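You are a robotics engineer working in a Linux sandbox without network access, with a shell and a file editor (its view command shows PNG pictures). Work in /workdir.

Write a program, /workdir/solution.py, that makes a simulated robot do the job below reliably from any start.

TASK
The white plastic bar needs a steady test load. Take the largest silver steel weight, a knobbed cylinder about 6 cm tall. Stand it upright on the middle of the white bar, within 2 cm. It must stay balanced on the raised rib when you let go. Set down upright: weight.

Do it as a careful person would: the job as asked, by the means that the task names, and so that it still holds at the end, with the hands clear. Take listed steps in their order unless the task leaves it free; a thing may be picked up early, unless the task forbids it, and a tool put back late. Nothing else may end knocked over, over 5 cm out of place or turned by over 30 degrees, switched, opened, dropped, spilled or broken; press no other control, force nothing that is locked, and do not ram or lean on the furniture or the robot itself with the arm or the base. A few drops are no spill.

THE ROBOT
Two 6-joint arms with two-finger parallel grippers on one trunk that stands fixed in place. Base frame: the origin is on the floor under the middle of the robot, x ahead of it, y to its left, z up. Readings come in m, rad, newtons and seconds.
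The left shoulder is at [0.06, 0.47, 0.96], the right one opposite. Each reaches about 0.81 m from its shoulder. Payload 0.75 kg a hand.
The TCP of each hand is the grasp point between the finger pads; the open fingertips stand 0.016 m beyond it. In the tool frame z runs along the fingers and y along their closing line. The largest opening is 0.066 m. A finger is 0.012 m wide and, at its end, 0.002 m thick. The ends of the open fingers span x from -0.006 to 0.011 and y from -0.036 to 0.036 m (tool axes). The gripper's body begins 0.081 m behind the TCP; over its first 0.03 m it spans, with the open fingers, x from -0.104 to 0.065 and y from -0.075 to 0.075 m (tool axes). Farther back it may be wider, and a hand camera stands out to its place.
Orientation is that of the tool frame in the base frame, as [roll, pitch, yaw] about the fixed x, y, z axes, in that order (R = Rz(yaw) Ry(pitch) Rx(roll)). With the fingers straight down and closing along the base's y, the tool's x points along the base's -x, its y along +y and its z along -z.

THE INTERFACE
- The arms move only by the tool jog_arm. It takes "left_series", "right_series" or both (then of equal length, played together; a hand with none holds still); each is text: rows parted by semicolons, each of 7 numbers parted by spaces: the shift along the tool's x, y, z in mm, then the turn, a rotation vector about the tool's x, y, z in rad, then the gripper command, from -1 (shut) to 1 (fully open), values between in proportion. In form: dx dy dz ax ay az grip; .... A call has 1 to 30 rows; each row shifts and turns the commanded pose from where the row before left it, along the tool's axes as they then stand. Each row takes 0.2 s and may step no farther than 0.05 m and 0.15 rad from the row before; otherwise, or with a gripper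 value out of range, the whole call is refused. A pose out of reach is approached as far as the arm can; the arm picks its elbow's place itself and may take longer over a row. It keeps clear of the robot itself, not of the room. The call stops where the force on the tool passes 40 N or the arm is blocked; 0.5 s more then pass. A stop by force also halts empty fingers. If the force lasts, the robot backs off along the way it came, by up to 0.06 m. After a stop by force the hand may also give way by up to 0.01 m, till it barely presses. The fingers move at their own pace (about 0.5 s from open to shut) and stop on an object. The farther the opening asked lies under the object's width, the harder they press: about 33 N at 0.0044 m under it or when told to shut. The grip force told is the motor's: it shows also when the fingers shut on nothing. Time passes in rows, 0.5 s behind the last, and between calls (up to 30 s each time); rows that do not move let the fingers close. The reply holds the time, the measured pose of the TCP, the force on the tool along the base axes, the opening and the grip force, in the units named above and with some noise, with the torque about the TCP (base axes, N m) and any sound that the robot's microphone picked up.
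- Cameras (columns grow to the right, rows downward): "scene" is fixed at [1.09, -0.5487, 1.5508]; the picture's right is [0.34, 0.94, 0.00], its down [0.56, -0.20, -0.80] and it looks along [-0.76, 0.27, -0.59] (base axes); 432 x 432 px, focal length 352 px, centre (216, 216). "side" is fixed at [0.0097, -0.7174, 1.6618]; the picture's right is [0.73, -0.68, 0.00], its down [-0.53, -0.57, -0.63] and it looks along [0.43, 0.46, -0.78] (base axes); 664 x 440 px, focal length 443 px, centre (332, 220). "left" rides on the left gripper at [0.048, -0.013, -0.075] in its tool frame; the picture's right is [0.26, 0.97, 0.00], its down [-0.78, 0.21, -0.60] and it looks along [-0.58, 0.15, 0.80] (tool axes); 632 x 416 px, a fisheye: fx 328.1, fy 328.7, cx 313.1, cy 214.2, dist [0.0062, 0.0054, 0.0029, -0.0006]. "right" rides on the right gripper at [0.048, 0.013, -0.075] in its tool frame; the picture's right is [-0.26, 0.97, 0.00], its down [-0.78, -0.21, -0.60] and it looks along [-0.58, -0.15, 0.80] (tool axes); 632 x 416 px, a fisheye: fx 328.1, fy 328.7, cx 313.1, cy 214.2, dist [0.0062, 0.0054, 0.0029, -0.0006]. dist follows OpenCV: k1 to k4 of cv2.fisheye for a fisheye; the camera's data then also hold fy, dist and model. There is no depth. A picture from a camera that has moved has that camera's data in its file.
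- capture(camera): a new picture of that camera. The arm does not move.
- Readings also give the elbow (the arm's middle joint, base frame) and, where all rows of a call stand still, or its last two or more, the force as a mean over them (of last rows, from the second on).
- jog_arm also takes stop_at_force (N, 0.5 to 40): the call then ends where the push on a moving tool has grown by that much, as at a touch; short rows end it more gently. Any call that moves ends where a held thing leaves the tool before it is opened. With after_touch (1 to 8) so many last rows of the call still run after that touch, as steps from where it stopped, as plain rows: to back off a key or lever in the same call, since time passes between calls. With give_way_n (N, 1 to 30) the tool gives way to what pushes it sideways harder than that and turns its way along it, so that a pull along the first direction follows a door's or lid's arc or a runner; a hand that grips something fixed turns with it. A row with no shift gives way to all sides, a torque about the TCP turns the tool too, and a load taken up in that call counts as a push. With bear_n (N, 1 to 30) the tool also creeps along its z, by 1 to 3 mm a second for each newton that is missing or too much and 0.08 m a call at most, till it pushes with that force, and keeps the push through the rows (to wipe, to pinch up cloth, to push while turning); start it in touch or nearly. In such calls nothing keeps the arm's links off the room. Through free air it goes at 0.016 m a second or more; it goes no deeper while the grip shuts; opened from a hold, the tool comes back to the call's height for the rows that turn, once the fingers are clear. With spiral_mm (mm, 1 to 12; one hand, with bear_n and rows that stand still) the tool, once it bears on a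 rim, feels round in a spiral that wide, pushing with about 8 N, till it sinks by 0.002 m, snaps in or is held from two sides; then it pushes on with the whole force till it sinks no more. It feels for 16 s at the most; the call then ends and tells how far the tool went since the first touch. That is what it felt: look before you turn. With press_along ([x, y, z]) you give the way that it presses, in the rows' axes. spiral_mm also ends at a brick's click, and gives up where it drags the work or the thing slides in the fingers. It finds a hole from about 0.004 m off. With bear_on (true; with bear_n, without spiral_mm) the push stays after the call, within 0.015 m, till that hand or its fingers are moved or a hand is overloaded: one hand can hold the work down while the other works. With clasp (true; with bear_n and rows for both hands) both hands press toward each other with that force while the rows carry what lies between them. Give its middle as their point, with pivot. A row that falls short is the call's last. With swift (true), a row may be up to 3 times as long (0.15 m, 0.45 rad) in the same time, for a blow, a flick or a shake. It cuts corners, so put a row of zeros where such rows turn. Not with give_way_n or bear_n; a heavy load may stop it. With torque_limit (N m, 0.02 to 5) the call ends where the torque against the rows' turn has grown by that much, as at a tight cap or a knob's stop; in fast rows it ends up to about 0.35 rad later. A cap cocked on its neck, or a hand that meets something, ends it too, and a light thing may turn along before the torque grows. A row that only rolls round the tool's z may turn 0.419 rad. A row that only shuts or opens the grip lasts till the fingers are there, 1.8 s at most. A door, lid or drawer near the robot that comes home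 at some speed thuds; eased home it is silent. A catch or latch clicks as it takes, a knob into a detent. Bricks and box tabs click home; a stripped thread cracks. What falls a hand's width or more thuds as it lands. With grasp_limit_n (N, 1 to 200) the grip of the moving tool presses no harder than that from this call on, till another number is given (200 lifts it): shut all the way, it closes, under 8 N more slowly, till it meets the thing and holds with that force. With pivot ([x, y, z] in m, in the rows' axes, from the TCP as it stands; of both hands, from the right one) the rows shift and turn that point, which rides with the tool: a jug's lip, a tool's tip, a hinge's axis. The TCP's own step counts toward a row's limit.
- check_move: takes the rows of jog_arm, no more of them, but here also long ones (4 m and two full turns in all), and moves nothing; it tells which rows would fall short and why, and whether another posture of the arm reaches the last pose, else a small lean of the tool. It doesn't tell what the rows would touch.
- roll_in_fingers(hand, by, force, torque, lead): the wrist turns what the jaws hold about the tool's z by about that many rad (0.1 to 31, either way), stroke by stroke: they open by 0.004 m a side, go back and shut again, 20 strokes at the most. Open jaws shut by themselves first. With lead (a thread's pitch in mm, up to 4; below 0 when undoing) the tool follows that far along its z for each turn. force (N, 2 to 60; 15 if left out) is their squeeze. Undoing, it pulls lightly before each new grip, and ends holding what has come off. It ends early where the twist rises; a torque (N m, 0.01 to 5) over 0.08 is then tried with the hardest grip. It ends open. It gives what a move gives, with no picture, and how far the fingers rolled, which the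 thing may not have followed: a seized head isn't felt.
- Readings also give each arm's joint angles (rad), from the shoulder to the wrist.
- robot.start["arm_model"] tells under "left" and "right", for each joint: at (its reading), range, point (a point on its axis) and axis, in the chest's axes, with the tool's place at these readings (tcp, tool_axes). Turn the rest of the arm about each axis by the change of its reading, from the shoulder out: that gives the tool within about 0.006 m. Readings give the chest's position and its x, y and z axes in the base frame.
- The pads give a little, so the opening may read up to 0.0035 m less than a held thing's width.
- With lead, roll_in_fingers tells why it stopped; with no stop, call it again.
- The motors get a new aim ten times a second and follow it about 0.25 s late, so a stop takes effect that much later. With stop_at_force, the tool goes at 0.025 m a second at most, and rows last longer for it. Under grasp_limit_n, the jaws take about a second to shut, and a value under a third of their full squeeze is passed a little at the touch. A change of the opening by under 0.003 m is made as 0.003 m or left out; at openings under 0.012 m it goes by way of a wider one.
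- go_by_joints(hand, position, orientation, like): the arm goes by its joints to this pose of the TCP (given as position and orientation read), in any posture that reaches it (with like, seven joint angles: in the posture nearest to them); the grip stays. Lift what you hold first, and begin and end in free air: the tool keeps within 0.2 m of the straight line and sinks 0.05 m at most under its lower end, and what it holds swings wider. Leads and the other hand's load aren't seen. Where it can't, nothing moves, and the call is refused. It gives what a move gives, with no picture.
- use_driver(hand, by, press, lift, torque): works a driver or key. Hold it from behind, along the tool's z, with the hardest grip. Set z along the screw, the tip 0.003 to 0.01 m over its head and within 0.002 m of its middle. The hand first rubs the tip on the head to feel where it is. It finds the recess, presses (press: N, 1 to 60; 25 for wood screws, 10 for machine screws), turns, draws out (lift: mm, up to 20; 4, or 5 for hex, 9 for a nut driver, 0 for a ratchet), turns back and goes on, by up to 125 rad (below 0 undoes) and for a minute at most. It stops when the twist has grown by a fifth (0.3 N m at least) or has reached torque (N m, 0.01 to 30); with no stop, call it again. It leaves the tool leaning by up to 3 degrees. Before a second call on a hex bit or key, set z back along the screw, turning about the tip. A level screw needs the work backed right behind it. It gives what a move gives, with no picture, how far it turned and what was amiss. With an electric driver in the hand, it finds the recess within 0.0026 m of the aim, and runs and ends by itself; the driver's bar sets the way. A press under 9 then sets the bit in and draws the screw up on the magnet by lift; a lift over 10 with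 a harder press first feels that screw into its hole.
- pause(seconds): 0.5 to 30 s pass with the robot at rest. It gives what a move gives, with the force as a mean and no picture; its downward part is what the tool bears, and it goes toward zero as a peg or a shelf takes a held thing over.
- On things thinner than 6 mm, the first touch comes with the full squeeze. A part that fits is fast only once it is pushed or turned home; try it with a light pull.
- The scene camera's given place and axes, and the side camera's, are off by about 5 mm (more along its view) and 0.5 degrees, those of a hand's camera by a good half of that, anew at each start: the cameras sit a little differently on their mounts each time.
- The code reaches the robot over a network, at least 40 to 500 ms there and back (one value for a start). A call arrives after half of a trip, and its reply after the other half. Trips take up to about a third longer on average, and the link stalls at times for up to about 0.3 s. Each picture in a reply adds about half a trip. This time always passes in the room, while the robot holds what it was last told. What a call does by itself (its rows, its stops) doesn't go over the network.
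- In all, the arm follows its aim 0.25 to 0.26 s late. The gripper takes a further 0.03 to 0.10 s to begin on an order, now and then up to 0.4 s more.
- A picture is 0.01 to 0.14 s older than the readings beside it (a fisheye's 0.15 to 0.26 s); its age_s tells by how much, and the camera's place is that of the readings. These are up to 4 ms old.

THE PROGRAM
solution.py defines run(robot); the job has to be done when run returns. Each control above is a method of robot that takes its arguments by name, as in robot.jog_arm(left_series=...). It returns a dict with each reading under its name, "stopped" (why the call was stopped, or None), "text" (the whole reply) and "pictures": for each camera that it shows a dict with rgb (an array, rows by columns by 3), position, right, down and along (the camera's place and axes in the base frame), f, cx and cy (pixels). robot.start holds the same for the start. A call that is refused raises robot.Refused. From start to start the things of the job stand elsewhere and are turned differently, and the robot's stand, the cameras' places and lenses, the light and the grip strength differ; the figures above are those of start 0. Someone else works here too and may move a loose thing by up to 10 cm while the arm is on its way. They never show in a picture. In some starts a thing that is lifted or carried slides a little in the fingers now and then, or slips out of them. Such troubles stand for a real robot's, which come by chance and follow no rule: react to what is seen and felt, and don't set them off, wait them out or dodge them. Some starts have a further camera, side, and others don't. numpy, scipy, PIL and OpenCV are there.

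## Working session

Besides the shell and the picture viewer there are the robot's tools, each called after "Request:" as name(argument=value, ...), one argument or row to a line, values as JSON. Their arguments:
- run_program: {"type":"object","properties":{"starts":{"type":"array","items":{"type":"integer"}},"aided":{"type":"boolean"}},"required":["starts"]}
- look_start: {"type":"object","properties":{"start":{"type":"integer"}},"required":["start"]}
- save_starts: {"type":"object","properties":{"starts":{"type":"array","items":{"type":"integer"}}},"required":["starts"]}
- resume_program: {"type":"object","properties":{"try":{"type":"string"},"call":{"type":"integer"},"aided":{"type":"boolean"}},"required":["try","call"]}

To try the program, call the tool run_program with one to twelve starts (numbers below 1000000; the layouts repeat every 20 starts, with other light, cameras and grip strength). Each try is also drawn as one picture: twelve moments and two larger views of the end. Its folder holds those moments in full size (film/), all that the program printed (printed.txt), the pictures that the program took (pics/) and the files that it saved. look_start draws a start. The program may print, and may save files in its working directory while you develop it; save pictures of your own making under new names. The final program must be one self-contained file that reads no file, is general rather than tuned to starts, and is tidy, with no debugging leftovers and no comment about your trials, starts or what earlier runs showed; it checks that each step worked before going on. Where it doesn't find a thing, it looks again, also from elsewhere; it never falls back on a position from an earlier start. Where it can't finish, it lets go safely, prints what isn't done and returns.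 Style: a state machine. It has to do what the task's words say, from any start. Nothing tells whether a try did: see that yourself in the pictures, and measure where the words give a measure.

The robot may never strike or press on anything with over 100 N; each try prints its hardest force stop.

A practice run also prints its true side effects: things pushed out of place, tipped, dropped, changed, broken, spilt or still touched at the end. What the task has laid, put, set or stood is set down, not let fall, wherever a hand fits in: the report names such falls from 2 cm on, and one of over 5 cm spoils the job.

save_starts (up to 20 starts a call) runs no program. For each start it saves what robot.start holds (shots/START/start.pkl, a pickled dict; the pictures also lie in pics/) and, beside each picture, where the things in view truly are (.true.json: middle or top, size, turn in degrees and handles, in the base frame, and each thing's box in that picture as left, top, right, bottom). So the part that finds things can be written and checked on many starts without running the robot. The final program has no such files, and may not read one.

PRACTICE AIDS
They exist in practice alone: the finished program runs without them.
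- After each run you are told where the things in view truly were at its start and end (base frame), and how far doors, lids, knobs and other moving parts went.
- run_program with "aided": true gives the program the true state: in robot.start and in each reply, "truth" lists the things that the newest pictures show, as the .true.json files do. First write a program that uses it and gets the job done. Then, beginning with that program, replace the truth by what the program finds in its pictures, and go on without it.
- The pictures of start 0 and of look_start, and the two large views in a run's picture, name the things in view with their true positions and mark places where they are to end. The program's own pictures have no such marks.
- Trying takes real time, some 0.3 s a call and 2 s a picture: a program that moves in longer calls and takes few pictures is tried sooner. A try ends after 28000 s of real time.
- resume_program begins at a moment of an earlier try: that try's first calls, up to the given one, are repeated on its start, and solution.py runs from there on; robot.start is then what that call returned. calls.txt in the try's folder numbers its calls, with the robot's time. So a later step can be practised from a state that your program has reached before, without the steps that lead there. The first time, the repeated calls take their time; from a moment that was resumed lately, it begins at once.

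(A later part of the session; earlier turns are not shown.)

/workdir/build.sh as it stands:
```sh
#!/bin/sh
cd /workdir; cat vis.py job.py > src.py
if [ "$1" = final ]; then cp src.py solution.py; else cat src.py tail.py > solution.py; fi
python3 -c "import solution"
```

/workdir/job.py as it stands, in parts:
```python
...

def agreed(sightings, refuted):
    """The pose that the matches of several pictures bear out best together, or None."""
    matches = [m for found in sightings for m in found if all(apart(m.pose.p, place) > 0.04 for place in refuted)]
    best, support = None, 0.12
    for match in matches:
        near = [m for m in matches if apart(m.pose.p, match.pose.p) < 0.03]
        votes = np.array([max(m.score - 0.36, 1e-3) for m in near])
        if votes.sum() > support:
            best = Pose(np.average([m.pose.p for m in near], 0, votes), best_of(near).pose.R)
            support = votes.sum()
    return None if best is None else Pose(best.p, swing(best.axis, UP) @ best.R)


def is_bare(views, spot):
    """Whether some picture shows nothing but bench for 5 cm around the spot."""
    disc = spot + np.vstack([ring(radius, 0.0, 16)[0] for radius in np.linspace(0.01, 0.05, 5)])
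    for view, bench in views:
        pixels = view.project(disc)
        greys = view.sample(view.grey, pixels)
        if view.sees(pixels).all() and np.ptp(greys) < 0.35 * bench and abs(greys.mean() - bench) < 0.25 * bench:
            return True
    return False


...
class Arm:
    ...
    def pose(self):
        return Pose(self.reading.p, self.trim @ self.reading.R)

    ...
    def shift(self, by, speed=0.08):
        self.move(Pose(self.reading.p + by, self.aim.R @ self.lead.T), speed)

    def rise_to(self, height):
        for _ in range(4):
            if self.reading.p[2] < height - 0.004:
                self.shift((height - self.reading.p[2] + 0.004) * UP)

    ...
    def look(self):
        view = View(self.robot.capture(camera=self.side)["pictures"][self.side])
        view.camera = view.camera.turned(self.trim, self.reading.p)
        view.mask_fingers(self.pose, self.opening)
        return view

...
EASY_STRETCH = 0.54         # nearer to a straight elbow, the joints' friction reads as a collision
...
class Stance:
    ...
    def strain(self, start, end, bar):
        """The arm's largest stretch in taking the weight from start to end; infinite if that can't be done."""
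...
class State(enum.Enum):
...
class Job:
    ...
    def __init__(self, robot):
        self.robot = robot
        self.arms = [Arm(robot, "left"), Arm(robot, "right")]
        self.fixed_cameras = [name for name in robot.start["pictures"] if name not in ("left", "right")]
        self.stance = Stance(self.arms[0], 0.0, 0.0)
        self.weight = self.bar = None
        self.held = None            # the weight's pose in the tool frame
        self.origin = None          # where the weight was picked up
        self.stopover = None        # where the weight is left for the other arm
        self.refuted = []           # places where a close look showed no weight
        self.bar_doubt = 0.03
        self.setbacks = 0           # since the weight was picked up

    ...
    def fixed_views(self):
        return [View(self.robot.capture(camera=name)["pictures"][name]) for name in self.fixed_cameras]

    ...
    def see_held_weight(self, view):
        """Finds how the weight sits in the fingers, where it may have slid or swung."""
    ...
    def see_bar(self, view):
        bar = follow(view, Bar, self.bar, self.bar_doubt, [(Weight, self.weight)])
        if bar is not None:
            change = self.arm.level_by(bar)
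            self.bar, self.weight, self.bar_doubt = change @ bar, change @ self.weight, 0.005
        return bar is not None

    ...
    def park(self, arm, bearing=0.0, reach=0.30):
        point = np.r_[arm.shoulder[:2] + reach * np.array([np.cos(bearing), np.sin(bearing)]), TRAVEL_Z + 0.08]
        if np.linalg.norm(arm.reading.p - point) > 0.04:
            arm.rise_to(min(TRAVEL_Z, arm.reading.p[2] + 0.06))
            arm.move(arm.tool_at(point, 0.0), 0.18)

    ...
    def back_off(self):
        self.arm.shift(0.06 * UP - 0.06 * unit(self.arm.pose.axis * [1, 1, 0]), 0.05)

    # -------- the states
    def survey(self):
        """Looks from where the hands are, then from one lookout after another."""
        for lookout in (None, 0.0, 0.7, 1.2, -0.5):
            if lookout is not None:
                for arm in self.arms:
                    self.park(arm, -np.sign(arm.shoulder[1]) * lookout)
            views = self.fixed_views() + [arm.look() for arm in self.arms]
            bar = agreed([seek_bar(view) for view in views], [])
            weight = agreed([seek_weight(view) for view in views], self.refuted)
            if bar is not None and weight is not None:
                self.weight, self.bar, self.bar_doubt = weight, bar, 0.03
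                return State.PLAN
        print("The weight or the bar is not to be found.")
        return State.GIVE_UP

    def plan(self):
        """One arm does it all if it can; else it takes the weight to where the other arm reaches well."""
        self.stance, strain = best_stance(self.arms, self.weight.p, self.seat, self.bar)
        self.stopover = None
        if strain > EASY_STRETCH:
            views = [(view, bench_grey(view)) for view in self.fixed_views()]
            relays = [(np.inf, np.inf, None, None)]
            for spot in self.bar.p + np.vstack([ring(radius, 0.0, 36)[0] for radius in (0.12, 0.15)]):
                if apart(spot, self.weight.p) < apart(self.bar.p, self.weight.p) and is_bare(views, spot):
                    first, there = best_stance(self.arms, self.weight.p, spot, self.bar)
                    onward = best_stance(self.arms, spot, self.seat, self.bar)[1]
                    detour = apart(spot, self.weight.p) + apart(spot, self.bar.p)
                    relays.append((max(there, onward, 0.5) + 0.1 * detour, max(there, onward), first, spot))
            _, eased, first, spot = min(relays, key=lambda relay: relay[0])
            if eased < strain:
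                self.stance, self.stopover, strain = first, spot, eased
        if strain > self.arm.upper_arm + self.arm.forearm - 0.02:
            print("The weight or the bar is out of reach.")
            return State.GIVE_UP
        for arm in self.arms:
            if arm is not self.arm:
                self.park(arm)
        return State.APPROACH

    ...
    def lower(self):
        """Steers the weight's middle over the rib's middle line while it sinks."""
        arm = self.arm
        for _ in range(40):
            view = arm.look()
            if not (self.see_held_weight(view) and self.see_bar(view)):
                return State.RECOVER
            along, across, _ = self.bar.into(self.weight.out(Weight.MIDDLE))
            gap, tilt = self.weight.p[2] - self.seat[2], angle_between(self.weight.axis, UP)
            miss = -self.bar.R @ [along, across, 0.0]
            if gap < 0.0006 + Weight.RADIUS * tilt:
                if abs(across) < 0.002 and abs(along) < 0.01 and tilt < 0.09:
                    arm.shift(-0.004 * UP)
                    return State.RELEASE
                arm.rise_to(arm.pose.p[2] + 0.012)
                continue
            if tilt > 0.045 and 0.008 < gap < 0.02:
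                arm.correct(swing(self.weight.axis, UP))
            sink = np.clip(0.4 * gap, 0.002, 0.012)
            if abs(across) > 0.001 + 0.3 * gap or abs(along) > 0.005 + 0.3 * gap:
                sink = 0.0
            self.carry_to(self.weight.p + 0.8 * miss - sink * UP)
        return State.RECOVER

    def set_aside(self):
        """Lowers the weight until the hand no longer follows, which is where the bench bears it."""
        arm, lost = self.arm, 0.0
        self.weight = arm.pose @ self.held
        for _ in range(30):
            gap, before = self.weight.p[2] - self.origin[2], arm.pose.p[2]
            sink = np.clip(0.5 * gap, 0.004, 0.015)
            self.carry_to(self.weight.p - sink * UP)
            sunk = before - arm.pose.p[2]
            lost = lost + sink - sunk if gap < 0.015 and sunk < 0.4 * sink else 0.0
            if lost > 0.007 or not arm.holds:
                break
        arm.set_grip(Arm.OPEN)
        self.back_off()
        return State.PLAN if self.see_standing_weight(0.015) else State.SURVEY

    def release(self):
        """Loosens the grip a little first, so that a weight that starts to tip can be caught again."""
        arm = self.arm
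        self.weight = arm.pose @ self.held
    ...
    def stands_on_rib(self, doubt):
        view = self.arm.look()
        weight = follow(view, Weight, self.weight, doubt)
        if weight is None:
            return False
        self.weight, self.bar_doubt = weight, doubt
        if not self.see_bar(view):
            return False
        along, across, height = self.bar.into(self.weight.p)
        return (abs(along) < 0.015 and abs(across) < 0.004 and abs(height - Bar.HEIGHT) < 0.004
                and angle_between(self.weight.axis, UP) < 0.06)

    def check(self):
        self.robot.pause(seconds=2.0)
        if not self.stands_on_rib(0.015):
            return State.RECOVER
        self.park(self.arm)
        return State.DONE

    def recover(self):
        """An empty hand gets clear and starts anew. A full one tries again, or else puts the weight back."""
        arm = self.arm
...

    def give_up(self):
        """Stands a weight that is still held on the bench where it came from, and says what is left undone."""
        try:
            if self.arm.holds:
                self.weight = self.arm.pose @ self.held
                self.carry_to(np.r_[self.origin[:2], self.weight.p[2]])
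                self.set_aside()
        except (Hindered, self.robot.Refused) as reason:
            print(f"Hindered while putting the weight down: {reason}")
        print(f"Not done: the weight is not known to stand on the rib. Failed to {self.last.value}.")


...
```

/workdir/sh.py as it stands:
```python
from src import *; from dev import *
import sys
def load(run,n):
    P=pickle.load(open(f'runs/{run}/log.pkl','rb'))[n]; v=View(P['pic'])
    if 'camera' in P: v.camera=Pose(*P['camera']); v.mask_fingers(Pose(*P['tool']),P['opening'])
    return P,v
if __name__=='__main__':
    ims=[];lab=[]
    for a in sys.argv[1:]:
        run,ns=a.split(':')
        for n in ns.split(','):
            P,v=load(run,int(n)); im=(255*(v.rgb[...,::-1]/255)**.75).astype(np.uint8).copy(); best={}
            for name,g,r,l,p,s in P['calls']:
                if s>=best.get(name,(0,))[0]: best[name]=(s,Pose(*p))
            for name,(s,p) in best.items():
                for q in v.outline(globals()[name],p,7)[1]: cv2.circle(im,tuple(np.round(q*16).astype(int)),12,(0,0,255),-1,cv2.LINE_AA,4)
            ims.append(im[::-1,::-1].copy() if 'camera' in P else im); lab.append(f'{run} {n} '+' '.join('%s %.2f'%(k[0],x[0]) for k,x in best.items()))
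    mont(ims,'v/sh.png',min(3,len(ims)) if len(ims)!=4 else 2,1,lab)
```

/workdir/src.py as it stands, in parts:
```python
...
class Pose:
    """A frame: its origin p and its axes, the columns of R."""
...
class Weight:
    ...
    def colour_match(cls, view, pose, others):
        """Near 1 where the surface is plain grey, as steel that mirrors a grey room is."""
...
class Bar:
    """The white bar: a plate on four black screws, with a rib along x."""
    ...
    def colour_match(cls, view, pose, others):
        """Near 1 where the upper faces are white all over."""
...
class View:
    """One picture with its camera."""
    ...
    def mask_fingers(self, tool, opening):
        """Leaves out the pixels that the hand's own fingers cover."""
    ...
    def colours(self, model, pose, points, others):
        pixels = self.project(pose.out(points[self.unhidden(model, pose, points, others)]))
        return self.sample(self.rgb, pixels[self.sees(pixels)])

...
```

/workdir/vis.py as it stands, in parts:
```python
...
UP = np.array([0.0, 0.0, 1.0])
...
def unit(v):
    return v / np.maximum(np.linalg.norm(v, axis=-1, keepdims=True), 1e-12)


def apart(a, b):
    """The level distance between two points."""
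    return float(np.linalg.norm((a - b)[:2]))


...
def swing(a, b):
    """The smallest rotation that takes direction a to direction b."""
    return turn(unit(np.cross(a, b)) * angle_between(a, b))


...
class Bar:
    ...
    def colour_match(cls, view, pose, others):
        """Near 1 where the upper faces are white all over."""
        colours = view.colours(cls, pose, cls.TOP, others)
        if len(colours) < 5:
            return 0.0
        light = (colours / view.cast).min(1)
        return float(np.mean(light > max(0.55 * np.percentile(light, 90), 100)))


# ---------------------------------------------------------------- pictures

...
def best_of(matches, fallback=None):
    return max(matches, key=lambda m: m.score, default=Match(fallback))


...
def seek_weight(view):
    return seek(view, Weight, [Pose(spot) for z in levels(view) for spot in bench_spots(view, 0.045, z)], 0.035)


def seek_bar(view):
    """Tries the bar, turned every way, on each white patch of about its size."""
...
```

```bash
cd /workdir && python3 lg.py 010_start11 78 135 | cut -c1-190; echo; python3 lg.py 010_start10 | grep -B12 -A12 'lower -> None' | cut -c1-190
```

```text
78 l [0.524,0.06,0.899] miss[2,-1,-2] lead[3,-4,38] rot[2,3,0] F[1,-1,-14] | p28c70 T[-35,-81,16]2° W.57~1 h[1,-1,-0]
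79 l [0.526,0.108,0.908] miss[0,-5,10] lead[3,1,28] rot[1,3,-0] F[17,-11,-11] | p29c72 T[-34,-35,25]1° W.65~0 h[1,-1,-1]
80 l [0.526,0.166,0.9] miss[0,-0,4] lead[3,1,25] rot[1,2,-0] F[16,-10,-12] | p30c74 T[-34,20,19]0° W.66~0 h[1,-1,-1]
81 STATE carry -> State.ALIGN
82  | p31c75 T[-34,20,19]0° W.66~0 h[1,-1,-1] B.69/.73~17 rel[19.8,32.3,19.5]0.9°
83 l [0.558,0.149,0.916] miss[-1,2,20] lead[4,-1,4] rot[-0,1,-0] F[-14,6,-0] | p32c77 T[-1,4,35]1° W.52~1 h[1,-0,-1] B.84/.27~2 rel[3.8,1,34.6]0.7°
84 STATE align -> State.LOWER
85  | p33c78 T[-1,4,35]1° W.52~0 h[1,-0,-1] B.84/.27~0 rel[3.5,0.9,34.8]0.8°
86 l [0.559,0.146,0.906] miss[1,-0,2] lead[3,-0,3] rot[0,0,0] F[-6,3,2] | p34c80 T[0,0,25]2° W.63~1 h[1,-1,-1] B.70/.37~1 rel[-0.4,-0.2,25.5]2.3°
87 l [0.561,0.144,0.9] miss[2,-2,4] lead[1,1,-1] rot[-0,-0,-0] F[2,-0,1] | p35c82 T[1,-2,19]2° W.50~1 h[1,-1,0] B.60/.38~1 rel[-2.9,-2.1,18.8]1.5°
88 l [0.559,0.145,0.892] miss[-0,-1,0] lead[2,3,-1] rot[-0,-0,0] F[1,-0,1] | p36c84 T[-1,-2,12]3° W.52~1 h[2,-1,-1] B.25/.47~2
89 STATE lower -> State.RECOVER
90 l [0.557,0.148,0.889] miss[-1,2,-12] lead[3,0,11] rot[0,1,0] F[-0,-1,-4]
91 l [0.554,0.149,0.885] miss[-3,2,-16] lead[6,-1,27] rot[1,2,0] F[-1,-2,-10]
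92 l [0.554,0.15,0.894] miss[0,0,-6] lead[6,-2,33] rot[1,3,0] F[2,-2,-14] | p37c88 T[-5,5,13]1°
93  | p38c89scene T[-5,5,13]1°
94  | p39c90side T[-5,5,13]1°
95   seek Bar [(0.36,[0.565,0.118,0.802]),(0.22,[0.576,0.112,0.802])
96   seek Bar [(0.48,[0.74,-0.54,0.803]),(0.38,[0.746,-0.538,0.8])
97   seek Bar [(0.26,[0.558,0.144,0.809]),(0.11,[0.558,0.136,0.793]) W.64~1 h[1,-1,-1]
98 STATE recover -> State.CARRY
99  | p40c91 T[-5,4,15]1° W.51~1 h[-1,-1,-0]
100 l [0.531,0.058,0.922] miss[4,1,27] lead[2,-2,7] rot[0,0,0] F[-14,9,-1] | p41c93 T[-28,-84,39]1° W.60~2 h[1,-1,-1]
101 STATE carry -> State.SET_ASIDE
102 l [0.532,0.056,0.913] miss[1,-2,6] lead[1,-0,1] rot[-0,0,-0] F[2,-1,2]
103 l [0.532,0.055,0.898] miss[-0,-1,-0] lead[1,0,1] rot[-0,-0,-0] F[2,0,2]
104 l [0.533,0.055,0.883] miss[1,-0,0] lead[0,1,0] rot[-0,-0,-0] F[1,0,2]
105 l [0.533,0.054,0.87] miss[-0,-1,1] lead[1,1,-1] rot[-1,-0,-0] F[3,-0,1]
106 l [0.533,0.054,0.856] miss[0,0,-0] lead[0,1,-1] rot[-1,-0,0] F[0,-1,1]
107 l [0.533,0.054,0.851] miss[-0,0,1] lead[1,1,-1] rot[-1,-0,-0] F[3,-1,0]
108 l [0.532,0.054,0.845] miss[-0,0,-1] lead[1,1,0] rot[-1,-0,0] F[1,0,1]
109 l [0.533,0.054,0.845] miss[0,-0,4] lead[0,1,-4] rot[-1,-0,0] F[-2,1,4]
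110 l [0.534,0.054,0.844] miss[1,-1,3] lead[-0,2,-7] rot[-1,-1,0] F[0,1,6]
111 l [0.534,0.053,0.844] miss[0,-0,4] lead[-1,2,-10] rot[-1,-1,0] F[-4,4,8]
112 grip 0.066 -> 0.0659 0.0
113 l [0.496,0.102,0.88] miss[-2,1,-19] lead[1,1,13] rot[0,1,0] F[10,-9,-8] | p42c106 T[-26,-106,-37]0° W.61~1
114 STATE set_aside -> State.PLAN
115  | p43c107scene T[-26,-106,-37]0°
116  | p44c108side T[-26,-106,-37]0°
117 STATE plan -> State.GIVE_UP right pitch 45 swerve 0 stop None
118 STATE give_up -> None

30  | p14c28 T[-30,-44,10]2° W.56~0 h[4,-2,-2] B.79/.83~13 rel[-44.1,29.9,9.9]2.7°
31 r [0.447,0.09,0.887] miss[-2,2,-3] lead[3,3,11] rot[-2,2,-0] F[-14,-25,-3] | p15c30 T[-4,4,12]2° W.52~0 h[4,-2,-2] B.41/.46~3 rel[3.4,4.1,11.3]3.0°
32 STATE align -> State.LOWER
33  | p16c31 T[-4,4,12]2° W.54~1 h[3,-2,-1] B.63/.46~0 rel[4.7,2.8,11.3]3.1°
34 r [0.45,0.09,0.883] miss[1,3,0] lead[2,-0,10] rot[0,0,-0] F[5,10,-1] | p17c33 T[0,4,7]1° W.55~1 h[4,-3,-1] B.41/.46~2 rel[3,-1.8,5.5]1.5°
35 r [0.448,0.087,0.875] miss[-0,-0,-6] lead[2,0,16] rot[2,-0,-0] F[6,13,-4] | p18c35 T[-2,1,0]0° W.54~1 h[5,-3,-2] B.58/.58~2 rel[0.2,2.3,-0.4]0.5°
36 r [0.447,0.085,0.875] miss[-1,-2,-16] lead[4,2,32] rot[-0,1,0] F[5,11,-11]
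37 r [0.446,0.081,0.876] miss[-2,-4,-15] lead[5,6,47] rot[-2,2,-0] F[-0,-1,-15]
38 r [0.445,0.08,0.878] miss[-0,-1,-13] lead[6,7,60] rot[-3,3,-0] F[6,10,-21]
39 r [0.446,0.082,0.885] miss[1,2,-6] lead[4,6,66] rot[-3,3,-0] F[6,10,-22] | p19c40 T[-5,-4,10]3° W.49~1 h[5,-2,-2] B.63/.54~0 rel[-4.8,6.3,9.4]5.0°
40 !! stopped in row 3 (right hand): the force on the tool passed its limit at 40 N (the readings are from after the stop); the commanded pose is now the measured one
41 r [0.449,0.082,0.885] miss[-2,-4,-0] lead[0,0,0] rot[-2,1,-1] F[-11,-21,-4]
42 STATE lower -> None
43  | p20c42 T[-2,-4,9]2°
44  | p21c43scene T[-2,-4,10]2°
45  | p22c44side T[-2,-4,10]2°
46   seek Bar [(0.4,[0.46,0.078,0.806]),(0.33,[0.459,0.116,0.805])
47   seek Bar [(0.28,[0.532,0.311,0.8]),(0.24,[0.557,0.286,0.799])
48   s
49 STATE recover -> State.CARRY
50  | p23c45 T[-2,-4,10]1° W.51~1 h[5,-2,-3]
51 r [0.438,-0.014,0.865] miss[-2,3,-20] lead[2,-3,20] rot[4,-3,0] F[12,17,-14]
52 r [0.438,-0.017,0.888] miss[0,-3,-2] lead[2,0,21] rot[4,-3,-0] F[3,8,-14] | p24c48 T[-10,-101,16]9° W.48~3 W.65~3 h[4,-3,-2]
53 r [0.431,-0.065,0.892] miss[0,4,6] lead[2,-4,16] rot[4,-3,1] F[12,16,-13] | p25c50 T[-17,-147,21]10° W.63~0 h[4,-3,-2]
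54 r [0.426,-0.12,0.889] miss[1,1,2] lead[1,-5,13] rot[4,-4,1] F[12,15,-12] | p26c52 T[-23,-201,19]10° W.62~0 h[4,-2,-2]
```

```bash
cd /workdir && grep -o 'pic [0-9]* .* bar .*' runs/010_start11/out.txt | sed 's/TRUE.*w-seat//' | awk '{k=$(NF-3)$(NF-2)$(NF-1)$NF; if(k!=p)print; p=k}'; python3 lg.py 010_start11 0 78 | cut -c1-170 | grep -v seek
```

```text
pic 0 scene call 1  [-20.0, -200.0, -37.0] bar [0.55  0.13  0.818] -90.0
pic 42 left call 106  [-26.0, -106.0, -37.0] bar [0.548 0.143 0.818] -88.0
0  | p0c1scene T[-20,-200,-37]0°
1  | p1c2side T[-20,-200,-37]0°
2  | p2c3 T[-20,-200,-37]0°
3  | p3c4 T[-20,-200,-37]0°
12 STATE survey -> State.PLAN
13  | p4c5scene T[-20,-200,-37]0°
14  | p5c6side T[-20,-200,-37]0°
15 l [0.362,0.47,1.076] miss[2,0,-4] lead[-2,-0,4] rot[-1,1,-0] F[13,-1,8]
16 STATE plan -> State.APPROACH right pitch 50 swerve -12 stop [0.459 0.009 0.802]
17 grip 0.066 -> 0.0659 0.1
18 r [0.448,-0.126,0.998] miss[2,-2,-2] lead[-3,2,3] rot[-1,-0,-0] F[2,1,6]
19 r [0.446,-0.125,0.906] miss[1,-2,2] lead[-4,4,1] rot[-1,-1,-0] F[1,1,5] | p6c12 T[-20,-200,-37]0° W.66~6
20 r [0.5,-0.104,0.881] miss[-7,-0,-6] lead[4,4,7] rot[-0,1,-1] F[-10,-9,6] | p7c14 T[-20,-200,-37]0° W.69~3
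21 r [0.507,-0.102,0.887] miss[0,-0,-1] lead[4,4,8] rot[-0,0,0] F[-10,-8,4] | p8c16 T[-20,-200,-37]0° W.66~1
22 r [0.524,-0.091,0.863] miss[1,1,0] lead[3,4,8] rot[0,-0,1] F[-10,-9,6] | p9c18 T[-20,-200,-37]0° W.67~1
23 r [0.534,-0.086,0.846] miss[-0,-0,0] lead[3,4,8] rot[0,-0,0] F[-10,-7,8] | p10c20 T[-20,-200,-37]0° W.64~1
24 r [0.543,-0.081,0.833] miss[0,0,-1] lead[3,4,8] rot[-0,0,0] F[-9,-7,8] | p11c22 T[-20,-200,-37]0° W.66~0
25 STATE approach -> State.GRASP
26 grip 0.0 -> 0.035 24.0 | p12c24 T[-19,-202,-37]0° W.57~2 h[0,-2,-2]
27 STATE grasp -> State.CARRY
28 r [0.538,-0.086,0.851] miss[-5,-5,-39] lead[8,9,47] rot[-2,3,0] F[2,0,-14]
29 r [0.541,-0.084,0.888] miss[2,2,-2] lead[5,7,49] rot[-2,3,0] F[-0,-1,-15] | p13c27 T[-21,-208,19]2° W.56~0 h[1,-2,-2]
30 r [0.501,-0.037,0.894] miss[1,-1,6] lead[4,8,43] rot[-3,3,0] F[2,2,-11] | p14c29 T[-60,-161,24]2° W.59~0 h[1,-2,-2]
31 r [0.464,0.012,0.908] miss[4,0,22] lead[1,7,20] rot[-2,1,0] F[-8,-14,-2] | p15c31 T[-98,-113,38]1° W.62~1 h[1,-2,-1]
32 STATE carry -> State.SET_ASIDE
33 r [0.466,0.014,0.898] miss[2,2,5] lead[-1,6,16] rot[-1,1,-0] F[1,1,2]
34 r [0.466,0.014,0.885] miss[0,-0,2] lead[-1,6,14] rot[-1,1,-0] F[2,2,2]
35 r [0.466,0.014,0.87] miss[-0,0,-0] lead[-1,6,14] rot[-1,1,-0] F[2,2,1]
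36 r [0.466,0.014,0.855] miss[0,0,-0] lead[-1,6,14] rot[-1,1,-0] F[1,2,2]
37 r [0.465,0.014,0.844] miss[-0,-1,0] lead[-0,6,14] rot[-1,1,-0] F[1,3,1]
38 r [0.465,0.014,0.837] miss[-0,-0,-2] lead[-0,6,15] rot[-1,1,-0] F[-1,-1,2]
39 r [0.465,0.014,0.833] miss[-0,0,0] lead[0,6,15] rot[-1,1,-0] F[-2,-2,3]
40 r [0.466,0.015,0.834] miss[1,1,4] lead[-1,5,11] rot[-1,0,-0] F[1,1,3]
41 r [0.466,0.015,0.833] miss[0,0,3] lead[-1,5,8] rot[-0,0,0] F[-3,-5,6]
42 grip 0.066 -> 0.0659 0.1
43 r [0.42,-0.021,0.875] miss[1,1,-18] lead[-2,3,26] rot[-1,1,0] F[9,12,-10] | p16c43 T[-97,-109,-37]0° W.73~3
44 STATE set_aside -> State.PLAN
45 r [0.417,-0.022,0.934] miss[-2,-1,-5] lead[1,4,31] rot[-1,1,0] F[0,-2,-8]
46 r [0.364,-0.464,1.101] miss[4,6,21] lead[-3,-2,10] rot[1,-1,-2] F[1,1,-8]
47 STATE plan -> State.APPROACH left pitch 50 swerve -12 stop None
48 grip 0.066 -> 0.0659 0.1
49 l [0.415,0.099,1.005] miss[-3,1,5] lead[2,-2,-3] rot[-0,0,-0] F[-7,8,2]
50 l [0.421,0.092,0.908] miss[3,-5,5] lead[-0,3,-8] rot[-1,-0,-0] F[1,-1,5] | p17c49 T[-35,-89,-37]0° W.24~23
51 STATE approach -> State.RECOVER
52 l [0.393,0.146,0.953] miss[1,1,-15] lead[-1,2,7] rot[0,1,-0] F[11,-9,-5]
53 STATE recover -> State.SURVEY
54  | p18c51scene T[-35,-89,-37]0°
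55  | p19c52side T[-35,-89,-37]0°
56  | p20c53 T[-35,-89,-37]0°
57  | p21c54 T[-35,-89,-37]0°
66 STATE survey -> State.PLAN
67 STATE plan -> State.APPROACH left pitch 50 swerve -12 stop None
68 grip 0.066 -> 0.0659 0.1
69 l [0.463,0.12,0.919] miss[-4,-0,10] lead[4,1,-3] rot[-0,-0,-0] F[-10,6,4] | p22c57 T[-35,-89,-37]0° W.61~13
70 l [0.505,0.09,0.899] miss[2,3,-0] lead[1,-2,-3] rot[0,0,1] F[-11,8,4] | p23c59 T[-35,-89,-37]0° W.61~3
71 l [0.513,0.073,0.874] miss[0,-1,1] lead[1,-1,-4] rot[-0,0,1] F[-8,7,7] | p24c61 T[-35,-89,-37]0° W.61~1
72 l [0.52,0.065,0.855] miss[-0,-0,-0] lead[1,-1,-3] rot[-1,-0,1] F[-8,8,7] | p25c63 T[-35,-89,-37]0° W.59~0
73 l [0.527,0.056,0.844] miss[0,-1,1] lead[1,0,-4] rot[-1,-0,0] F[-10,9,7] | p26c65 T[-35,-89,-37]0° W.55~0
74 STATE approach -> State.GRASP
75 grip 0.0 -> 0.0372 24.2 | p27c67 T[-35,-90,-37]0° W.56~1 h[1,-0,-1]
76 STATE grasp -> State.CARRY
77 l [0.522,0.06,0.86] miss[-5,4,-40] lead[6,-4,36] rot[2,3,0] F[2,-2,-14]
```

```bash
cd /workdir && export OMP_NUM_THREADS=1; ls runs | tr '\n' ' '; nproc; cat > t2.py <<'E'
from sh import *
import glob
for d in sorted(glob.glob('runs/010_*')+glob.glob('runs/007_*')):
    run=d.split('/')[1]; L=pickle.load(open(d+'/log.pkl','rb')); rows=[]
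    for n,P in enumerate(L):
        cs=[c for c in P['calls'] if c[0]=='Bar']; ws=[c for c in P['calls'] if c[0]=='Weight']
        if not cs or not ws or 'camera' not in P: continue
        v=View(P['pic']); v.camera=Pose(*P['camera']); v.mask_fingers(Pose(*P['tool']),P['opening'])
        w=Pose(*max(ws,key=lambda c:c[5])[4]); c=cs[-1]; p=Pose(*c[4]); col=(v.colours(Bar,p,Bar.TOP,[(Weight,w)])/v.cast).min(1)
        cm=Bar.colour_match(v,p,[(Weight,w)])
        rows.append((cm,c[5]/max(cm,.01),np.percentile(col,90) if len(col) else 0,len(col)))
    r=np.array(rows)
    if len(r): print(run,len(r),'min white %.2f min edge %.2f min p90 %.0f min n %d'%tuple(r.min(0)))
E
python3 t2.py
```

```text
003_start1 004_start0 004_start2 004_start7 005_start0 005_start11 005_start18 005_start7 006_start0 006_start1 006_start15 006_start18 007_start12 007_start14 007_start3 007_start4 007_start5 007_start8 008_start14 008_start3 008_start8 009_start14 009_start25 009_start28 009_start3 010_start10 010_start11 010_start13 010_start16 010_start28 010_start48 010_start6 010_start9 1
007_start12 18 min white 0.56 min edge 0.56 min p90 147 min n 6
007_start14 14 min white 0.83 min edge 0.69 min p90 144 min n 6
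007_start3 10 min white 0.85 min edge 0.74 min p90 205 min n 9
007_start4 9 min white 0.75 min edge 0.74 min p90 187 min n 5
007_start5 12 min white 0.71 min edge 0.67 min p90 169 min n 7
007_start8 29 min white 0.64 min edge 0.62 min p90 157 min n 9
010_start10 14 min white 0.55 min edge 0.62 min p90 165 min n 6
010_start11 6 min white 0.33 min edge 0.73 min p90 164 min n 6
010_start13 21 min white 0.46 min edge 0.61 min p90 152 min n 11
010_start16 11 min white 0.77 min edge 0.68 min p90 184 min n 12
010_start28 25 min white 0.54 min edge 0.59 min p90 164 min n 6
010_start48 26 min white 0.31 min edge 0.66 min p90 166 min n 11
010_start6 11 min white 0.75 min edge 0.74 min p90 215 min n 7
010_start9 11 min white 0.83 min edge 0.76 min p90 202 min n 7
```

```bash
cd /workdir && cp job.py job_v1.py && cp vis.py vis_v1.py && python3 - <<'E'
import re
v=open('vis.py').read()
old=v[v.index('        """Near 1 where the upper faces are white all over."""'):v.index('# ---------------------------------------------------------------- pictures')]
new='''        """Near 1 where the upper faces are white: all over, or in part if other things may shade them."""
        colours = view.colours(cls, pose, cls.TOP, others)
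        if len(colours) < 3:
            return 0.0
        light = (colours / view.cast).min(1)
        white = np.mean(light > max(0.55 * np.percentile(light, 90), 100))
        return float(min(white * (5 if others else 1), 1.0))


'''
open('vis.py','w').write(v.replace(old,new))
j=open('job.py').read()
def rep(a,b):
    global j
    assert j.count(a)==1,a
    j=j.replace(a,b)
old=j[j.index('def agreed('):j.index('def is_bare')]
rep(old,'''def agreed(sightings, last_seen):
    """The pose that several pictures bear out best together, or None. Far from the last one it takes more proof."""
    matches = [match for found in sightings for match in found]
    best, support = None, 0.12
    for match in matches:
        near = [m for m in matches if apart(m.pose.p, match.pose.p) < 0.03]
        votes = np.array([max(m.score - 0.36, 1e-3) for m in near])
        if last_seen is not None and apart(match.pose.p, last_seen.p) > 0.16:
            votes *= 0.4
        if votes.sum() > support:
            best = Pose(np.average([m.pose.p for m in near], 0, votes), best_of(near).pose.R)
            support = votes.sum()
    return None if best is None else Pose(best.p, swing(best.axis, UP) @ best.R)


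''')
rep('''        self.refuted = []           # places where a close look showed no weight
''','')
rep('''for view in views], [])
            weight = agreed([seek_weight(view) for view in views], self.refuted)''','''for view in views], self.bar)
            weight = agreed([seek_weight(view) for view in views], self.weight)''')
rep('''        self.arm.shift(0.06 * UP - 0.06 * unit(self.arm.pose.axis * [1, 1, 0]), 0.05)
''','''        self.arm.rise_to(self.arm.pose.p[2] + 0.02)
        self.arm.shift(0.03 * UP - 0.06 * unit(self.arm.pose.axis * [1, 1, 0]), 0.05)
''')
rep('''            print("The weight or the bar is out of reach.")
            return State.GIVE_UP
''','''            print("The weight or the bar seems to be out of reach.")
            for arm in self.arms:
                self.park(arm)
            return State.SURVEY
''')
rep("if abs(across) < 0.002 and abs(along) < 0.01 and tilt < 0.09:","if abs(across) < 0.003 and abs(along) < 0.012 and tilt < 0.09:")
rep('''        return (abs(along) < 0.015 and abs(across) < 0.004 and''','''        return (abs(along) < 0.018 and abs(across) < 0.005 and''')
rep('''        self.robot.pause(seconds=2.0)
        if not self.stands_on_rib(0.015):
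            return State.RECOVER
        self.park(self.arm)
        return State.DONE
''','''        self.robot.pause(seconds=2.0)
        for doubt in (0.015, 0.03):
            if self.stands_on_rib(doubt):
                self.park(self.arm)
                return State.DONE
            self.arm.rise_to(self.arm.pose.p[2] + 0.02)
        return State.SURVEY
''')
rep('''            self.back_off()
            return State.SURVEY
''','''            self.back_off()
            if apart(self.weight.p, self.seat) > 0.02:
                return State.SURVEY
            self.weight = Pose(self.seat)
            return State.CHECK
''')
old=j[j.index('        view = arm.look()\n        bar = agreed('):j.index('    def give_up')]
rep(old,'''        view = arm.look()
        if self.setbacks > 3 or not self.see_held_weight(view):
            self.stopover = self.origin
        elif self.stopover is None:
            self.bar_doubt = 0.03
            if not self.see_bar(view):
                self.bar = agreed([seek_bar(v) for v in self.fixed_views() + [view]], self.bar) or self.bar
            if self.stance.strain(self.origin, self.seat, self.bar) > EASY_STRETCH + 0.015:
                self.stopover = self.origin
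        return State.CARRY

''')
open('job.py','w').write(j)
E
./build.sh
```

```text
(no output)
```

Request:
run_program(
  starts=[48,11,10,17,19],
  aided=true,
)

```text
start 48: the program ran to its end; ended at 178 s after 110 calls; force stops 0; side effects: none; picture: runs/011_start48/film.png
truly, at the start (base frame, m): 500 g test weight middle [0.48, -0.07, 0.831], turned -90.0 degrees; white bar middle [0.5, 0.13, 0.818], turned -90.0 degrees; meter switch middle [0.613, -0.217, 0.857], turned to 60.0 degrees (shut 0.0, open 60.0); log button middle [0.587, -0.285, 0.852], slid to -0.0 (shut 0.0, open 0.004); tare button middle [0.625, -0.263, 0.852], slid to -0.0 (shut 0.0, open 0.004); clear button middle [0.625, -0.307, 0.852], slid to -0.0 (shut 0.0, open 0.004); unit dial middle [0.613, -0.353, 0.857], turned to -40.0 degrees (shut -40.0, open 40.0); plus jog button middle [0.592, 0.323, 0.856], slid to -0.0 (shut 0.0, open 0.004); stop knob middle [0.643, 0.299, 0.879], slid to 0.0 (shut 0.0, open 0.008); minus jog button middle [0.592, 0.363, 0.856], slid to -0.0 (shut 0.0, open 0.004); rubber tip middle [0.745, -0.125, 0.937], turned -90.0 degrees; sweep button middle [0.592, 0.407, 0.856], slid to -0.0 (shut 0.0, open 0.004)
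truly, at the end (base frame, m): 500 g test weight middle [0.502, 0.131, 0.868], turned -72.0 degrees; white bar middle [0.5, 0.13, 0.818], turned -90.0 degrees; go button middle [0.592, 0.487, 0.856], slid to -0.0 (shut 0.0, open 0.004); home button middle [0.592, 0.447, 0.856], slid to -0.0 (shut 0.0, open 0.004); sweep button middle [0.592, 0.407, 0.856], slid to -0.0 (shut 0.0, open 0.004); minus jog button middle [0.592, 0.363, 0.856], slid to -0.0 (shut 0.0, open 0.004); plus jog button middle [0.592, 0.323, 0.856], slid to -0.0 (shut 0.0, open 0.004); drive switch middle [0.639, 0.483, 0.861], turned to 60.0 degrees (shut 0.0, open 60.0); speed dial middle [0.639, 0.423, 0.861], turned to 40.0 degrees (shut -40.0, open 40.0); 50 g test weight middle [0.59, -0.491, 0.822], turned -90.0 degrees; 100 g test weight middle [0.59, -0.525, 0.826], turned -90.0 degrees; 20 g test weight middle [0.59, -0.463, 0.819], turned -90.0 degrees; 200 g test weight middle [0.59, -0.565, 0.831], turned -90.0 degrees; unit dial middle [0.613, -0.353, 0.857], turned to -40.0 degrees (shut -40.0, open 40.0); weight block middle [0.59, -0.519, 0.808], turned -90.0 degrees; log button middle [0.587, -0.285, 0.852], slid to -0.0 (shut 0.0, open 0.004)
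truly, parts that move: meter switch turns from 0 (shut) to 60 (open) degrees: 60 at the start, 60 to 60 on the way, 60 at the end; log button slides from 0 (shut) to 4 (open) mm: -0 at the start, -0 to -0 on the way, -0 at the end; tare button slides from 0 (shut) to 4 (open) mm: -0 at the start, -0 to -0 on the way, -0 at the end; clear button slides from 0 (shut) to 4 (open) mm: -0 at the start, -0 to -0 on the way, -0 at the end; unit dial turns from -40 (shut) to 40 (open) degrees: -40 at the start, -40 to -40 on the way, -40 at the end; plus jog button slides from 0 (shut) to 4 (open) mm: -0 at the start, -0 to -0 on the way, -0 at the end; stop knob slides from 0 (shut) to 8 (open) mm: 0 at the start, 0 to 0 on the way, 0 at the end; minus jog button slides from 0 (shut) to 4 (open) mm: -0 at the start, -0 to -0 on the way, -0 at the end
The weight stands on the middle of the rib.
survey plan(r40/0 relay) approach recover survey plan(r35/0 relay) approach grasp carry set_aside plan(l50/-12) approach grasp carry align lower release check

start 11: the program ran to its end; ended at 151 s after 103 calls; force stops 0; side effects: none; picture: runs/011_start11/film.png
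truly, at the start (base frame, m): 500 g test weight middle [0.53, -0.07, 0.831], turned -90.0 degrees; white bar middle [0.55, 0.13, 0.818], turned -90.0 degrees; 200 g test weight middle [0.64, -0.565, 0.831], turned -90.0 degrees; 100 g test weight middle [0.64, -0.525, 0.826], turned -90.0 degrees; plus jog button middle [0.642, 0.323, 0.856], slid to -0.0 (shut 0.0, open 0.004); weight block middle [0.64, -0.519, 0.808], turned -90.0 degrees; 50 g test weight middle [0.64, -0.491, 0.822], turned -90.0 degrees
truly, at the end (base frame, m): 500 g test weight middle [0.551, 0.131, 0.868], turned -68.0 degrees; white bar middle [0.55, 0.13, 0.818], turned -90.0 degrees; sweep button middle [0.642, 0.407, 0.856], slid to -0.0 (shut 0.0, open 0.004); minus jog button middle [0.642, 0.363, 0.856], slid to -0.0 (shut 0.0, open 0.004); plus jog button middle [0.642, 0.323, 0.856], slid to -0.0 (shut 0.0, open 0.004); drive switch middle [0.689, 0.483, 0.861], turned to 60.0 degrees (shut 0.0, open 60.0); speed dial middle [0.689, 0.423, 0.861], turned to 40.0 degrees (shut -40.0, open 40.0); 50 g test weight middle [0.64, -0.491, 0.822], turned -90.0 degrees; 100 g test weight middle [0.64, -0.525, 0.826], turned -90.0 degrees; 20 g test weight middle [0.64, -0.463, 0.819], turned -90.0 degrees; 200 g test weight middle [0.64, -0.565, 0.831], turned -90.0 degrees; unit dial middle [0.663, -0.353, 0.857], turned to -40.0 degrees (shut -40.0, open 40.0); weight block middle [0.64, -0.519, 0.808], turned -90.0 degrees; log button middle [0.637, -0.285, 0.852], slid to -0.0 (shut 0.0, open 0.004); stop knob middle [0.693, 0.299, 0.879], slid to 0.0 (shut 0.0, open 0.008); clear button middle [0.675, -0.307, 0.852], slid to -0.0 (shut 0.0, open 0.004)
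truly, parts that move: plus jog button slides from 0 (shut) to 4 (open) mm: -0 at the start, -0 to -0 on the way, -0 at the end; go button slides from 0 (shut) to 4 (open) mm: -0 at the start, -0 to -0 on the way, -0 at the end; home button slides from 0 (shut) to 4 (open) mm: -0 at the start, -0 to -0 on the way, -0 at the end; sweep button slides from 0 (shut) to 4 (open) mm: -0 at the start, -0 to -0 on the way, -0 at the end; minus jog button slides from 0 (shut) to 4 (open) mm: -0 at the start, -0 to -0 on the way, -0 at the end; drive switch turns from 0 (shut) to 60 (open) degrees: 60 at the start, 60 to 60 on the way, 60 at the end; speed dial turns from -40 (shut) to 40 (open) degrees: 40 at the start, 40 to 40 on the way, 40 at the end; stop knob slides from 0 (shut) to 8 (open) mm: 0 at the start, 0 to 0 on the way, 0 at the end
The weight stands on the middle of the rib.
survey plan(r50/-12 relay) approach grasp carry set_aside plan(l50/-12) approach recover survey plan(l40/0) approach grasp carry align lower release check

start 10: the program ran to its end; ended at 79 s after 52 calls; force stops 0; side effects: none; picture: runs/011_start10/film.png
truly, at the start (base frame, m): 500 g test weight middle [0.43, -0.12, 0.831], turned -90.0 degrees; white bar middle [0.45, 0.08, 0.818], turned -90.0 degrees; plus jog button middle [0.542, 0.273, 0.856], slid to -0.0 (shut 0.0, open 0.004); minus jog button middle [0.542, 0.313, 0.856], slid to -0.0 (shut 0.0, open 0.004); stop knob middle [0.593, 0.249, 0.879], slid to 0.0 (shut 0.0, open 0.008); sweep button middle [0.542, 0.357, 0.856], slid to -0.0 (shut 0.0, open 0.004); angle dial middle [0.631, 0.307, 0.861], turned to 120.0 degrees (shut -120.0, open 120.0); speed dial middle [0.589, 0.373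, 0.861], turned to 40.0 degrees (shut -40.0, open 40.0); meter switch middle [0.563, -0.267, 0.857], turned to 60.0 degrees (shut 0.0, open 60.0); turntable middle [0.704, 0.0, 0.909], turned to 90.0 degrees (shut 0.0, open 90.0); log button middle [0.537, -0.335, 0.852], slid to -0.0 (shut 0.0, open 0.004); force plate middle [0.722, 0.0, 0.937], slid to -0.0 (shut 0.0, open 0.0); tare button middle [0.575, -0.313, 0.852], slid to -0.0 (shut 0.0, open 0.004)
truly, at the end (base frame, m): 500 g test weight middle [0.451, 0.079, 0.868], turned -81.0 degrees; white bar middle [0.45, 0.08, 0.818], turned -90.0 degrees; sweep button middle [0.542, 0.357, 0.856], slid to -0.0 (shut 0.0, open 0.004); unit dial middle [0.563, -0.403, 0.857], turned to -40.0 degrees (shut -40.0, open 40.0); minus jog button middle [0.542, 0.313, 0.856], slid to -0.0 (shut 0.0, open 0.004); speed dial middle [0.589, 0.373, 0.861], turned to 40.0 degrees (shut -40.0, open 40.0); 20 g test weight middle [0.54, -0.513, 0.819], turned -90.0 degrees; 50 g test weight middle [0.54, -0.541, 0.822], turned -90.0 degrees; 100 g test weight middle [0.54, -0.575, 0.826], turned -90.0 degrees; thin bar middle [0.55, 0.585, 0.818], turned -87.0 degrees; plus jog button middle [0.542, 0.273, 0.856], slid to -0.0 (shut 0.0, open 0.004); 200 g test weight middle [0.54, -0.615, 0.831], turned -90.0 degrees; weight block middle [0.54, -0.569, 0.808], turned -90.0 degrees; stop knob middle [0.593, 0.249, 0.879], slid to 0.0 (shut 0.0, open 0.008); angle dial middle [0.631, 0.307, 0.861], turned to 120.0 degrees (shut -120.0, open 120.0); broad block middle [0.655, 0.59, 0.818], turned -94.0 degrees
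truly, parts that move: plus jog button slides from 0 (shut) to 4 (open) mm: -0 at the start, -0 to -0 on the way, -0 at the end; minus jog button slides from 0 (shut) to 4 (open) mm: -0 at the start, -0 to -0 on the way, -0 at the end; stop knob slides from 0 (shut) to 8 (open) mm: 0 at the start, 0 to 0 on the way, 0 at the end; sweep button slides from 0 (shut) to 4 (open) mm: -0 at the start, -0 to -0 on the way, -0 at the end; angle dial turns from -120 (shut) to 120 (open) degrees: 120 at the start, 120 to 120 on the way, 120 at the end; speed dial turns from -40 (shut) to 40 (open) degrees: 40 at the start, 40 to 40 on the way, 40 at the end; meter switch turns from 0 (shut) to 60 (open) degrees: 60 at the start, 60 to 60 on the way, 60 at the end; turntable turns from 0 (shut) to 90 (open) degrees: 90 at the start, 90 to 90 on the way, 90 at the end
The weight stands on the middle of the rib.
survey plan(r50/-12) approach grasp carry align lower release check

start 17: the program ran to its end; ended at 85 s after 56 calls; force stops 0; side effects: none; picture: runs/011_start17/film.png
truly, at the start (base frame, m): 500 g test weight middle [0.43, -0.12, 0.831], turned -90.0 degrees; white bar middle [0.45, 0.08, 0.818], turned -90.0 degrees; plus jog button middle [0.542, 0.273, 0.856], slid to -0.0 (shut 0.0, open 0.004); meter switch middle [0.563, -0.267, 0.857], turned to 60.0 degrees (shut 0.0, open 60.0); stop knob middle [0.593, 0.249, 0.879], slid to 0.0 (shut 0.0, open 0.008); minus jog button middle [0.542, 0.313, 0.856], slid to -0.0 (shut 0.0, open 0.004); log button middle [0.537, -0.335, 0.852], slid to -0.0 (shut 0.0, open 0.004); tare button middle [0.575, -0.313, 0.852], slid to -0.0 (shut 0.0, open 0.004); sweep button middle [0.542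, 0.357, 0.856], slid to -0.0 (shut 0.0, open 0.004); clear button middle [0.575, -0.357, 0.852], slid to -0.0 (shut 0.0, open 0.004); rubber tip middle [0.695, -0.175, 0.937], turned -90.0 degrees; home button middle [0.542, 0.397, 0.856], slid to -0.0 (shut 0.0, open 0.004); angle dial middle [0.631, 0.307, 0.861], turned to 120.0 degrees (shut -120.0, open 120.0); speed dial middle [0.589, 0.373, 0.861], turned to 40.0 degrees (shut -40.0, open 40.0); unit dial middle [0.563, -0.403, 0.857], turned to -40.0 degrees (shut -40.0, open 40.0); touch probe middle [0.695, -0.175, 0.872], turned -90.0 degrees
truly, at the end (base frame, m): 500 g test weight middle [0.451, 0.081, 0.868], turned -81.0 degrees; white bar middle [0.45, 0.08, 0.818], turned -90.0 degrees; go button middle [0.542, 0.437, 0.856], slid to -0.0 (shut 0.0, open 0.004); home button middle [0.542, 0.397, 0.856], slid to -0.0 (shut 0.0, open 0.004); sweep button middle [0.542, 0.357, 0.856], slid to -0.0 (shut 0.0, open 0.004); drive switch middle [0.589, 0.433, 0.861], turned to 60.0 degrees (shut 0.0, open 60.0); unit dial middle [0.563, -0.403, 0.857], turned to -40.0 degrees (shut -40.0, open 40.0); minus jog button middle [0.542, 0.313, 0.856], slid to -0.0 (shut 0.0, open 0.004); speed dial middle [0.589, 0.373, 0.861], turned to 40.0 degrees (shut -40.0, open 40.0); log button middle [0.537, -0.335, 0.852], slid to -0.0 (shut 0.0, open 0.004); 20 g test weight middle [0.54, -0.513, 0.819], turned -90.0 degrees; 50 g test weight middle [0.54, -0.541, 0.822], turned -90.0 degrees; 100 g test weight middle [0.54, -0.575, 0.826], turned -90.0 degrees; thin bar middle [0.55, 0.585, 0.818], turned -87.0 degrees; clear button middle [0.575, -0.357, 0.852], slid to -0.0 (shut 0.0, open 0.004); plus jog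 button middle [0.542, 0.273, 0.856], slid to -0.0 (shut 0.0, open 0.004)
truly, parts that move: plus jog button slides from 0 (shut) to 4 (open) mm: -0 at the start, -0 to -0 on the way, -0 at the end; meter switch turns from 0 (shut) to 60 (open) degrees: 60 at the start, 60 to 60 on the way, 60 at the end; stop knob slides from 0 (shut) to 8 (open) mm: 0 at the start, 0 to 0 on the way, 0 at the end; minus jog button slides from 0 (shut) to 4 (open) mm: -0 at the start, -0 to -0 on the way, -0 at the end; log button slides from 0 (shut) to 4 (open) mm: -0 at the start, -0 to -0 on the way, -0 at the end; tare button slides from 0 (shut) to 4 (open) mm: -0 at the start, -0 to -0 on the way, -0 at the end; sweep button slides from 0 (shut) to 4 (open) mm: -0 at the start, -0 to -0 on the way, -0 at the end; clear button slides from 0 (shut) to 4 (open) mm: -0 at the start, -0 to -0 on the way, -0 at the end
The weight stands on the middle of the rib.
survey plan(r50/-12) approach grasp carry align lower release check

start 19: the program ran to its end; ended at 97 s after 58 calls; force stops 0; side effects: none; picture: runs/011_start19/film.png
truly, at the start (base frame, m): 500 g test weight middle [0.43, -0.12, 0.831], turned -90.0 degrees; white bar middle [0.45, 0.08, 0.818], turned -90.0 degrees; plus jog button middle [0.542, 0.273, 0.856], slid to -0.0 (shut 0.0, open 0.004); stop knob middle [0.593, 0.249, 0.879], slid to 0.0 (shut 0.0, open 0.008); minus jog button middle [0.542, 0.313, 0.856], slid to -0.0 (shut 0.0, open 0.004); sweep button middle [0.542, 0.357, 0.856], slid to -0.0 (shut 0.0, open 0.004); turntable middle [0.704, 0.0, 0.909], turned to 90.0 degrees (shut 0.0, open 90.0); meter switch middle [0.563, -0.267, 0.857], turned to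 60.0 degrees (shut 0.0, open 60.0); angle dial middle [0.631, 0.307, 0.861], turned to 120.0 degrees (shut -120.0, open 120.0); force plate middle [0.722, 0.0, 0.937], slid to -0.0 (shut 0.0, open 0.0); home button middle [0.542, 0.397, 0.856], slid to -0.0 (shut 0.0, open 0.004); speed dial middle [0.589, 0.373, 0.861], turned to 40.0 degrees (shut -40.0, open 40.0); log button middle [0.537, -0.335, 0.852], slid to -0.0 (shut 0.0, open 0.004); tare button middle [0.575, -0.313, 0.852], slid to -0.0 (shut 0.0, open 0.004)
truly, at the end (base frame, m): 500 g test weight middle [0.45, 0.081, 0.868], turned -80.0 degrees; white bar middle [0.45, 0.08, 0.818], turned -90.0 degrees; home button middle [0.542, 0.397, 0.856], slid to -0.0 (shut 0.0, open 0.004); sweep button middle [0.542, 0.357, 0.856], slid to -0.0 (shut 0.0, open 0.004); drive switch middle [0.589, 0.433, 0.861], turned to 60.0 degrees (shut 0.0, open 60.0); unit dial middle [0.563, -0.403, 0.857], turned to -40.0 degrees (shut -40.0, open 40.0); minus jog button middle [0.542, 0.313, 0.856], slid to -0.0 (shut 0.0, open 0.004); speed dial middle [0.589, 0.373, 0.861], turned to 40.0 degrees (shut -40.0, open 40.0); 20 g test weight middle [0.54, -0.513, 0.819], turned -90.0 degrees; 50 g test weight middle [0.54, -0.541, 0.822], turned -90.0 degrees; 100 g test weight middle [0.54, -0.575, 0.826], turned -90.0 degrees; thin bar middle [0.55, 0.585, 0.818], turned -87.0 degrees; plus jog button middle [0.542, 0.273, 0.856], slid to -0.0 (shut 0.0, open 0.004); 200 g test weight middle [0.54, -0.615, 0.831], turned -90.0 degrees; weight block middle [0.54, -0.569, 0.808], turned -90.0 degrees; stop knob middle [0.593, 0.249, 0.879], slid to 0.0 (shut 0.0, open 0.008)
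truly, parts that move: plus jog button slides from 0 (shut) to 4 (open) mm: -0 at the start, -0 to -0 on the way, -0 at the end; stop knob slides from 0 (shut) to 8 (open) mm: 0 at the start, 0 to 0 on the way, 0 at the end; minus jog button slides from 0 (shut) to 4 (open) mm: -0 at the start, -0 to -0 on the way, -0 at the end; sweep button slides from 0 (shut) to 4 (open) mm: -0 at the start, -0 to -0 on the way, -0 at the end; turntable turns from 0 (shut) to 90 (open) degrees: 90 at the start, 90 to 90 on the way, 90 at the end; meter switch turns from 0 (shut) to 60 (open) degrees: 60 at the start, 60 to 60 on the way, 60 at the end; angle dial turns from -120 (shut) to 120 (open) degrees: 120 at the start, 120 to 120 on the way, 120 at the end; force plate slides from 0 (shut) to 0 (open) mm: -0 at the start, -0 to -0 on the way, -0 at the end
The weight stands on the middle of the rib.
survey plan(r50/-12) approach grasp carry align lower release check
```

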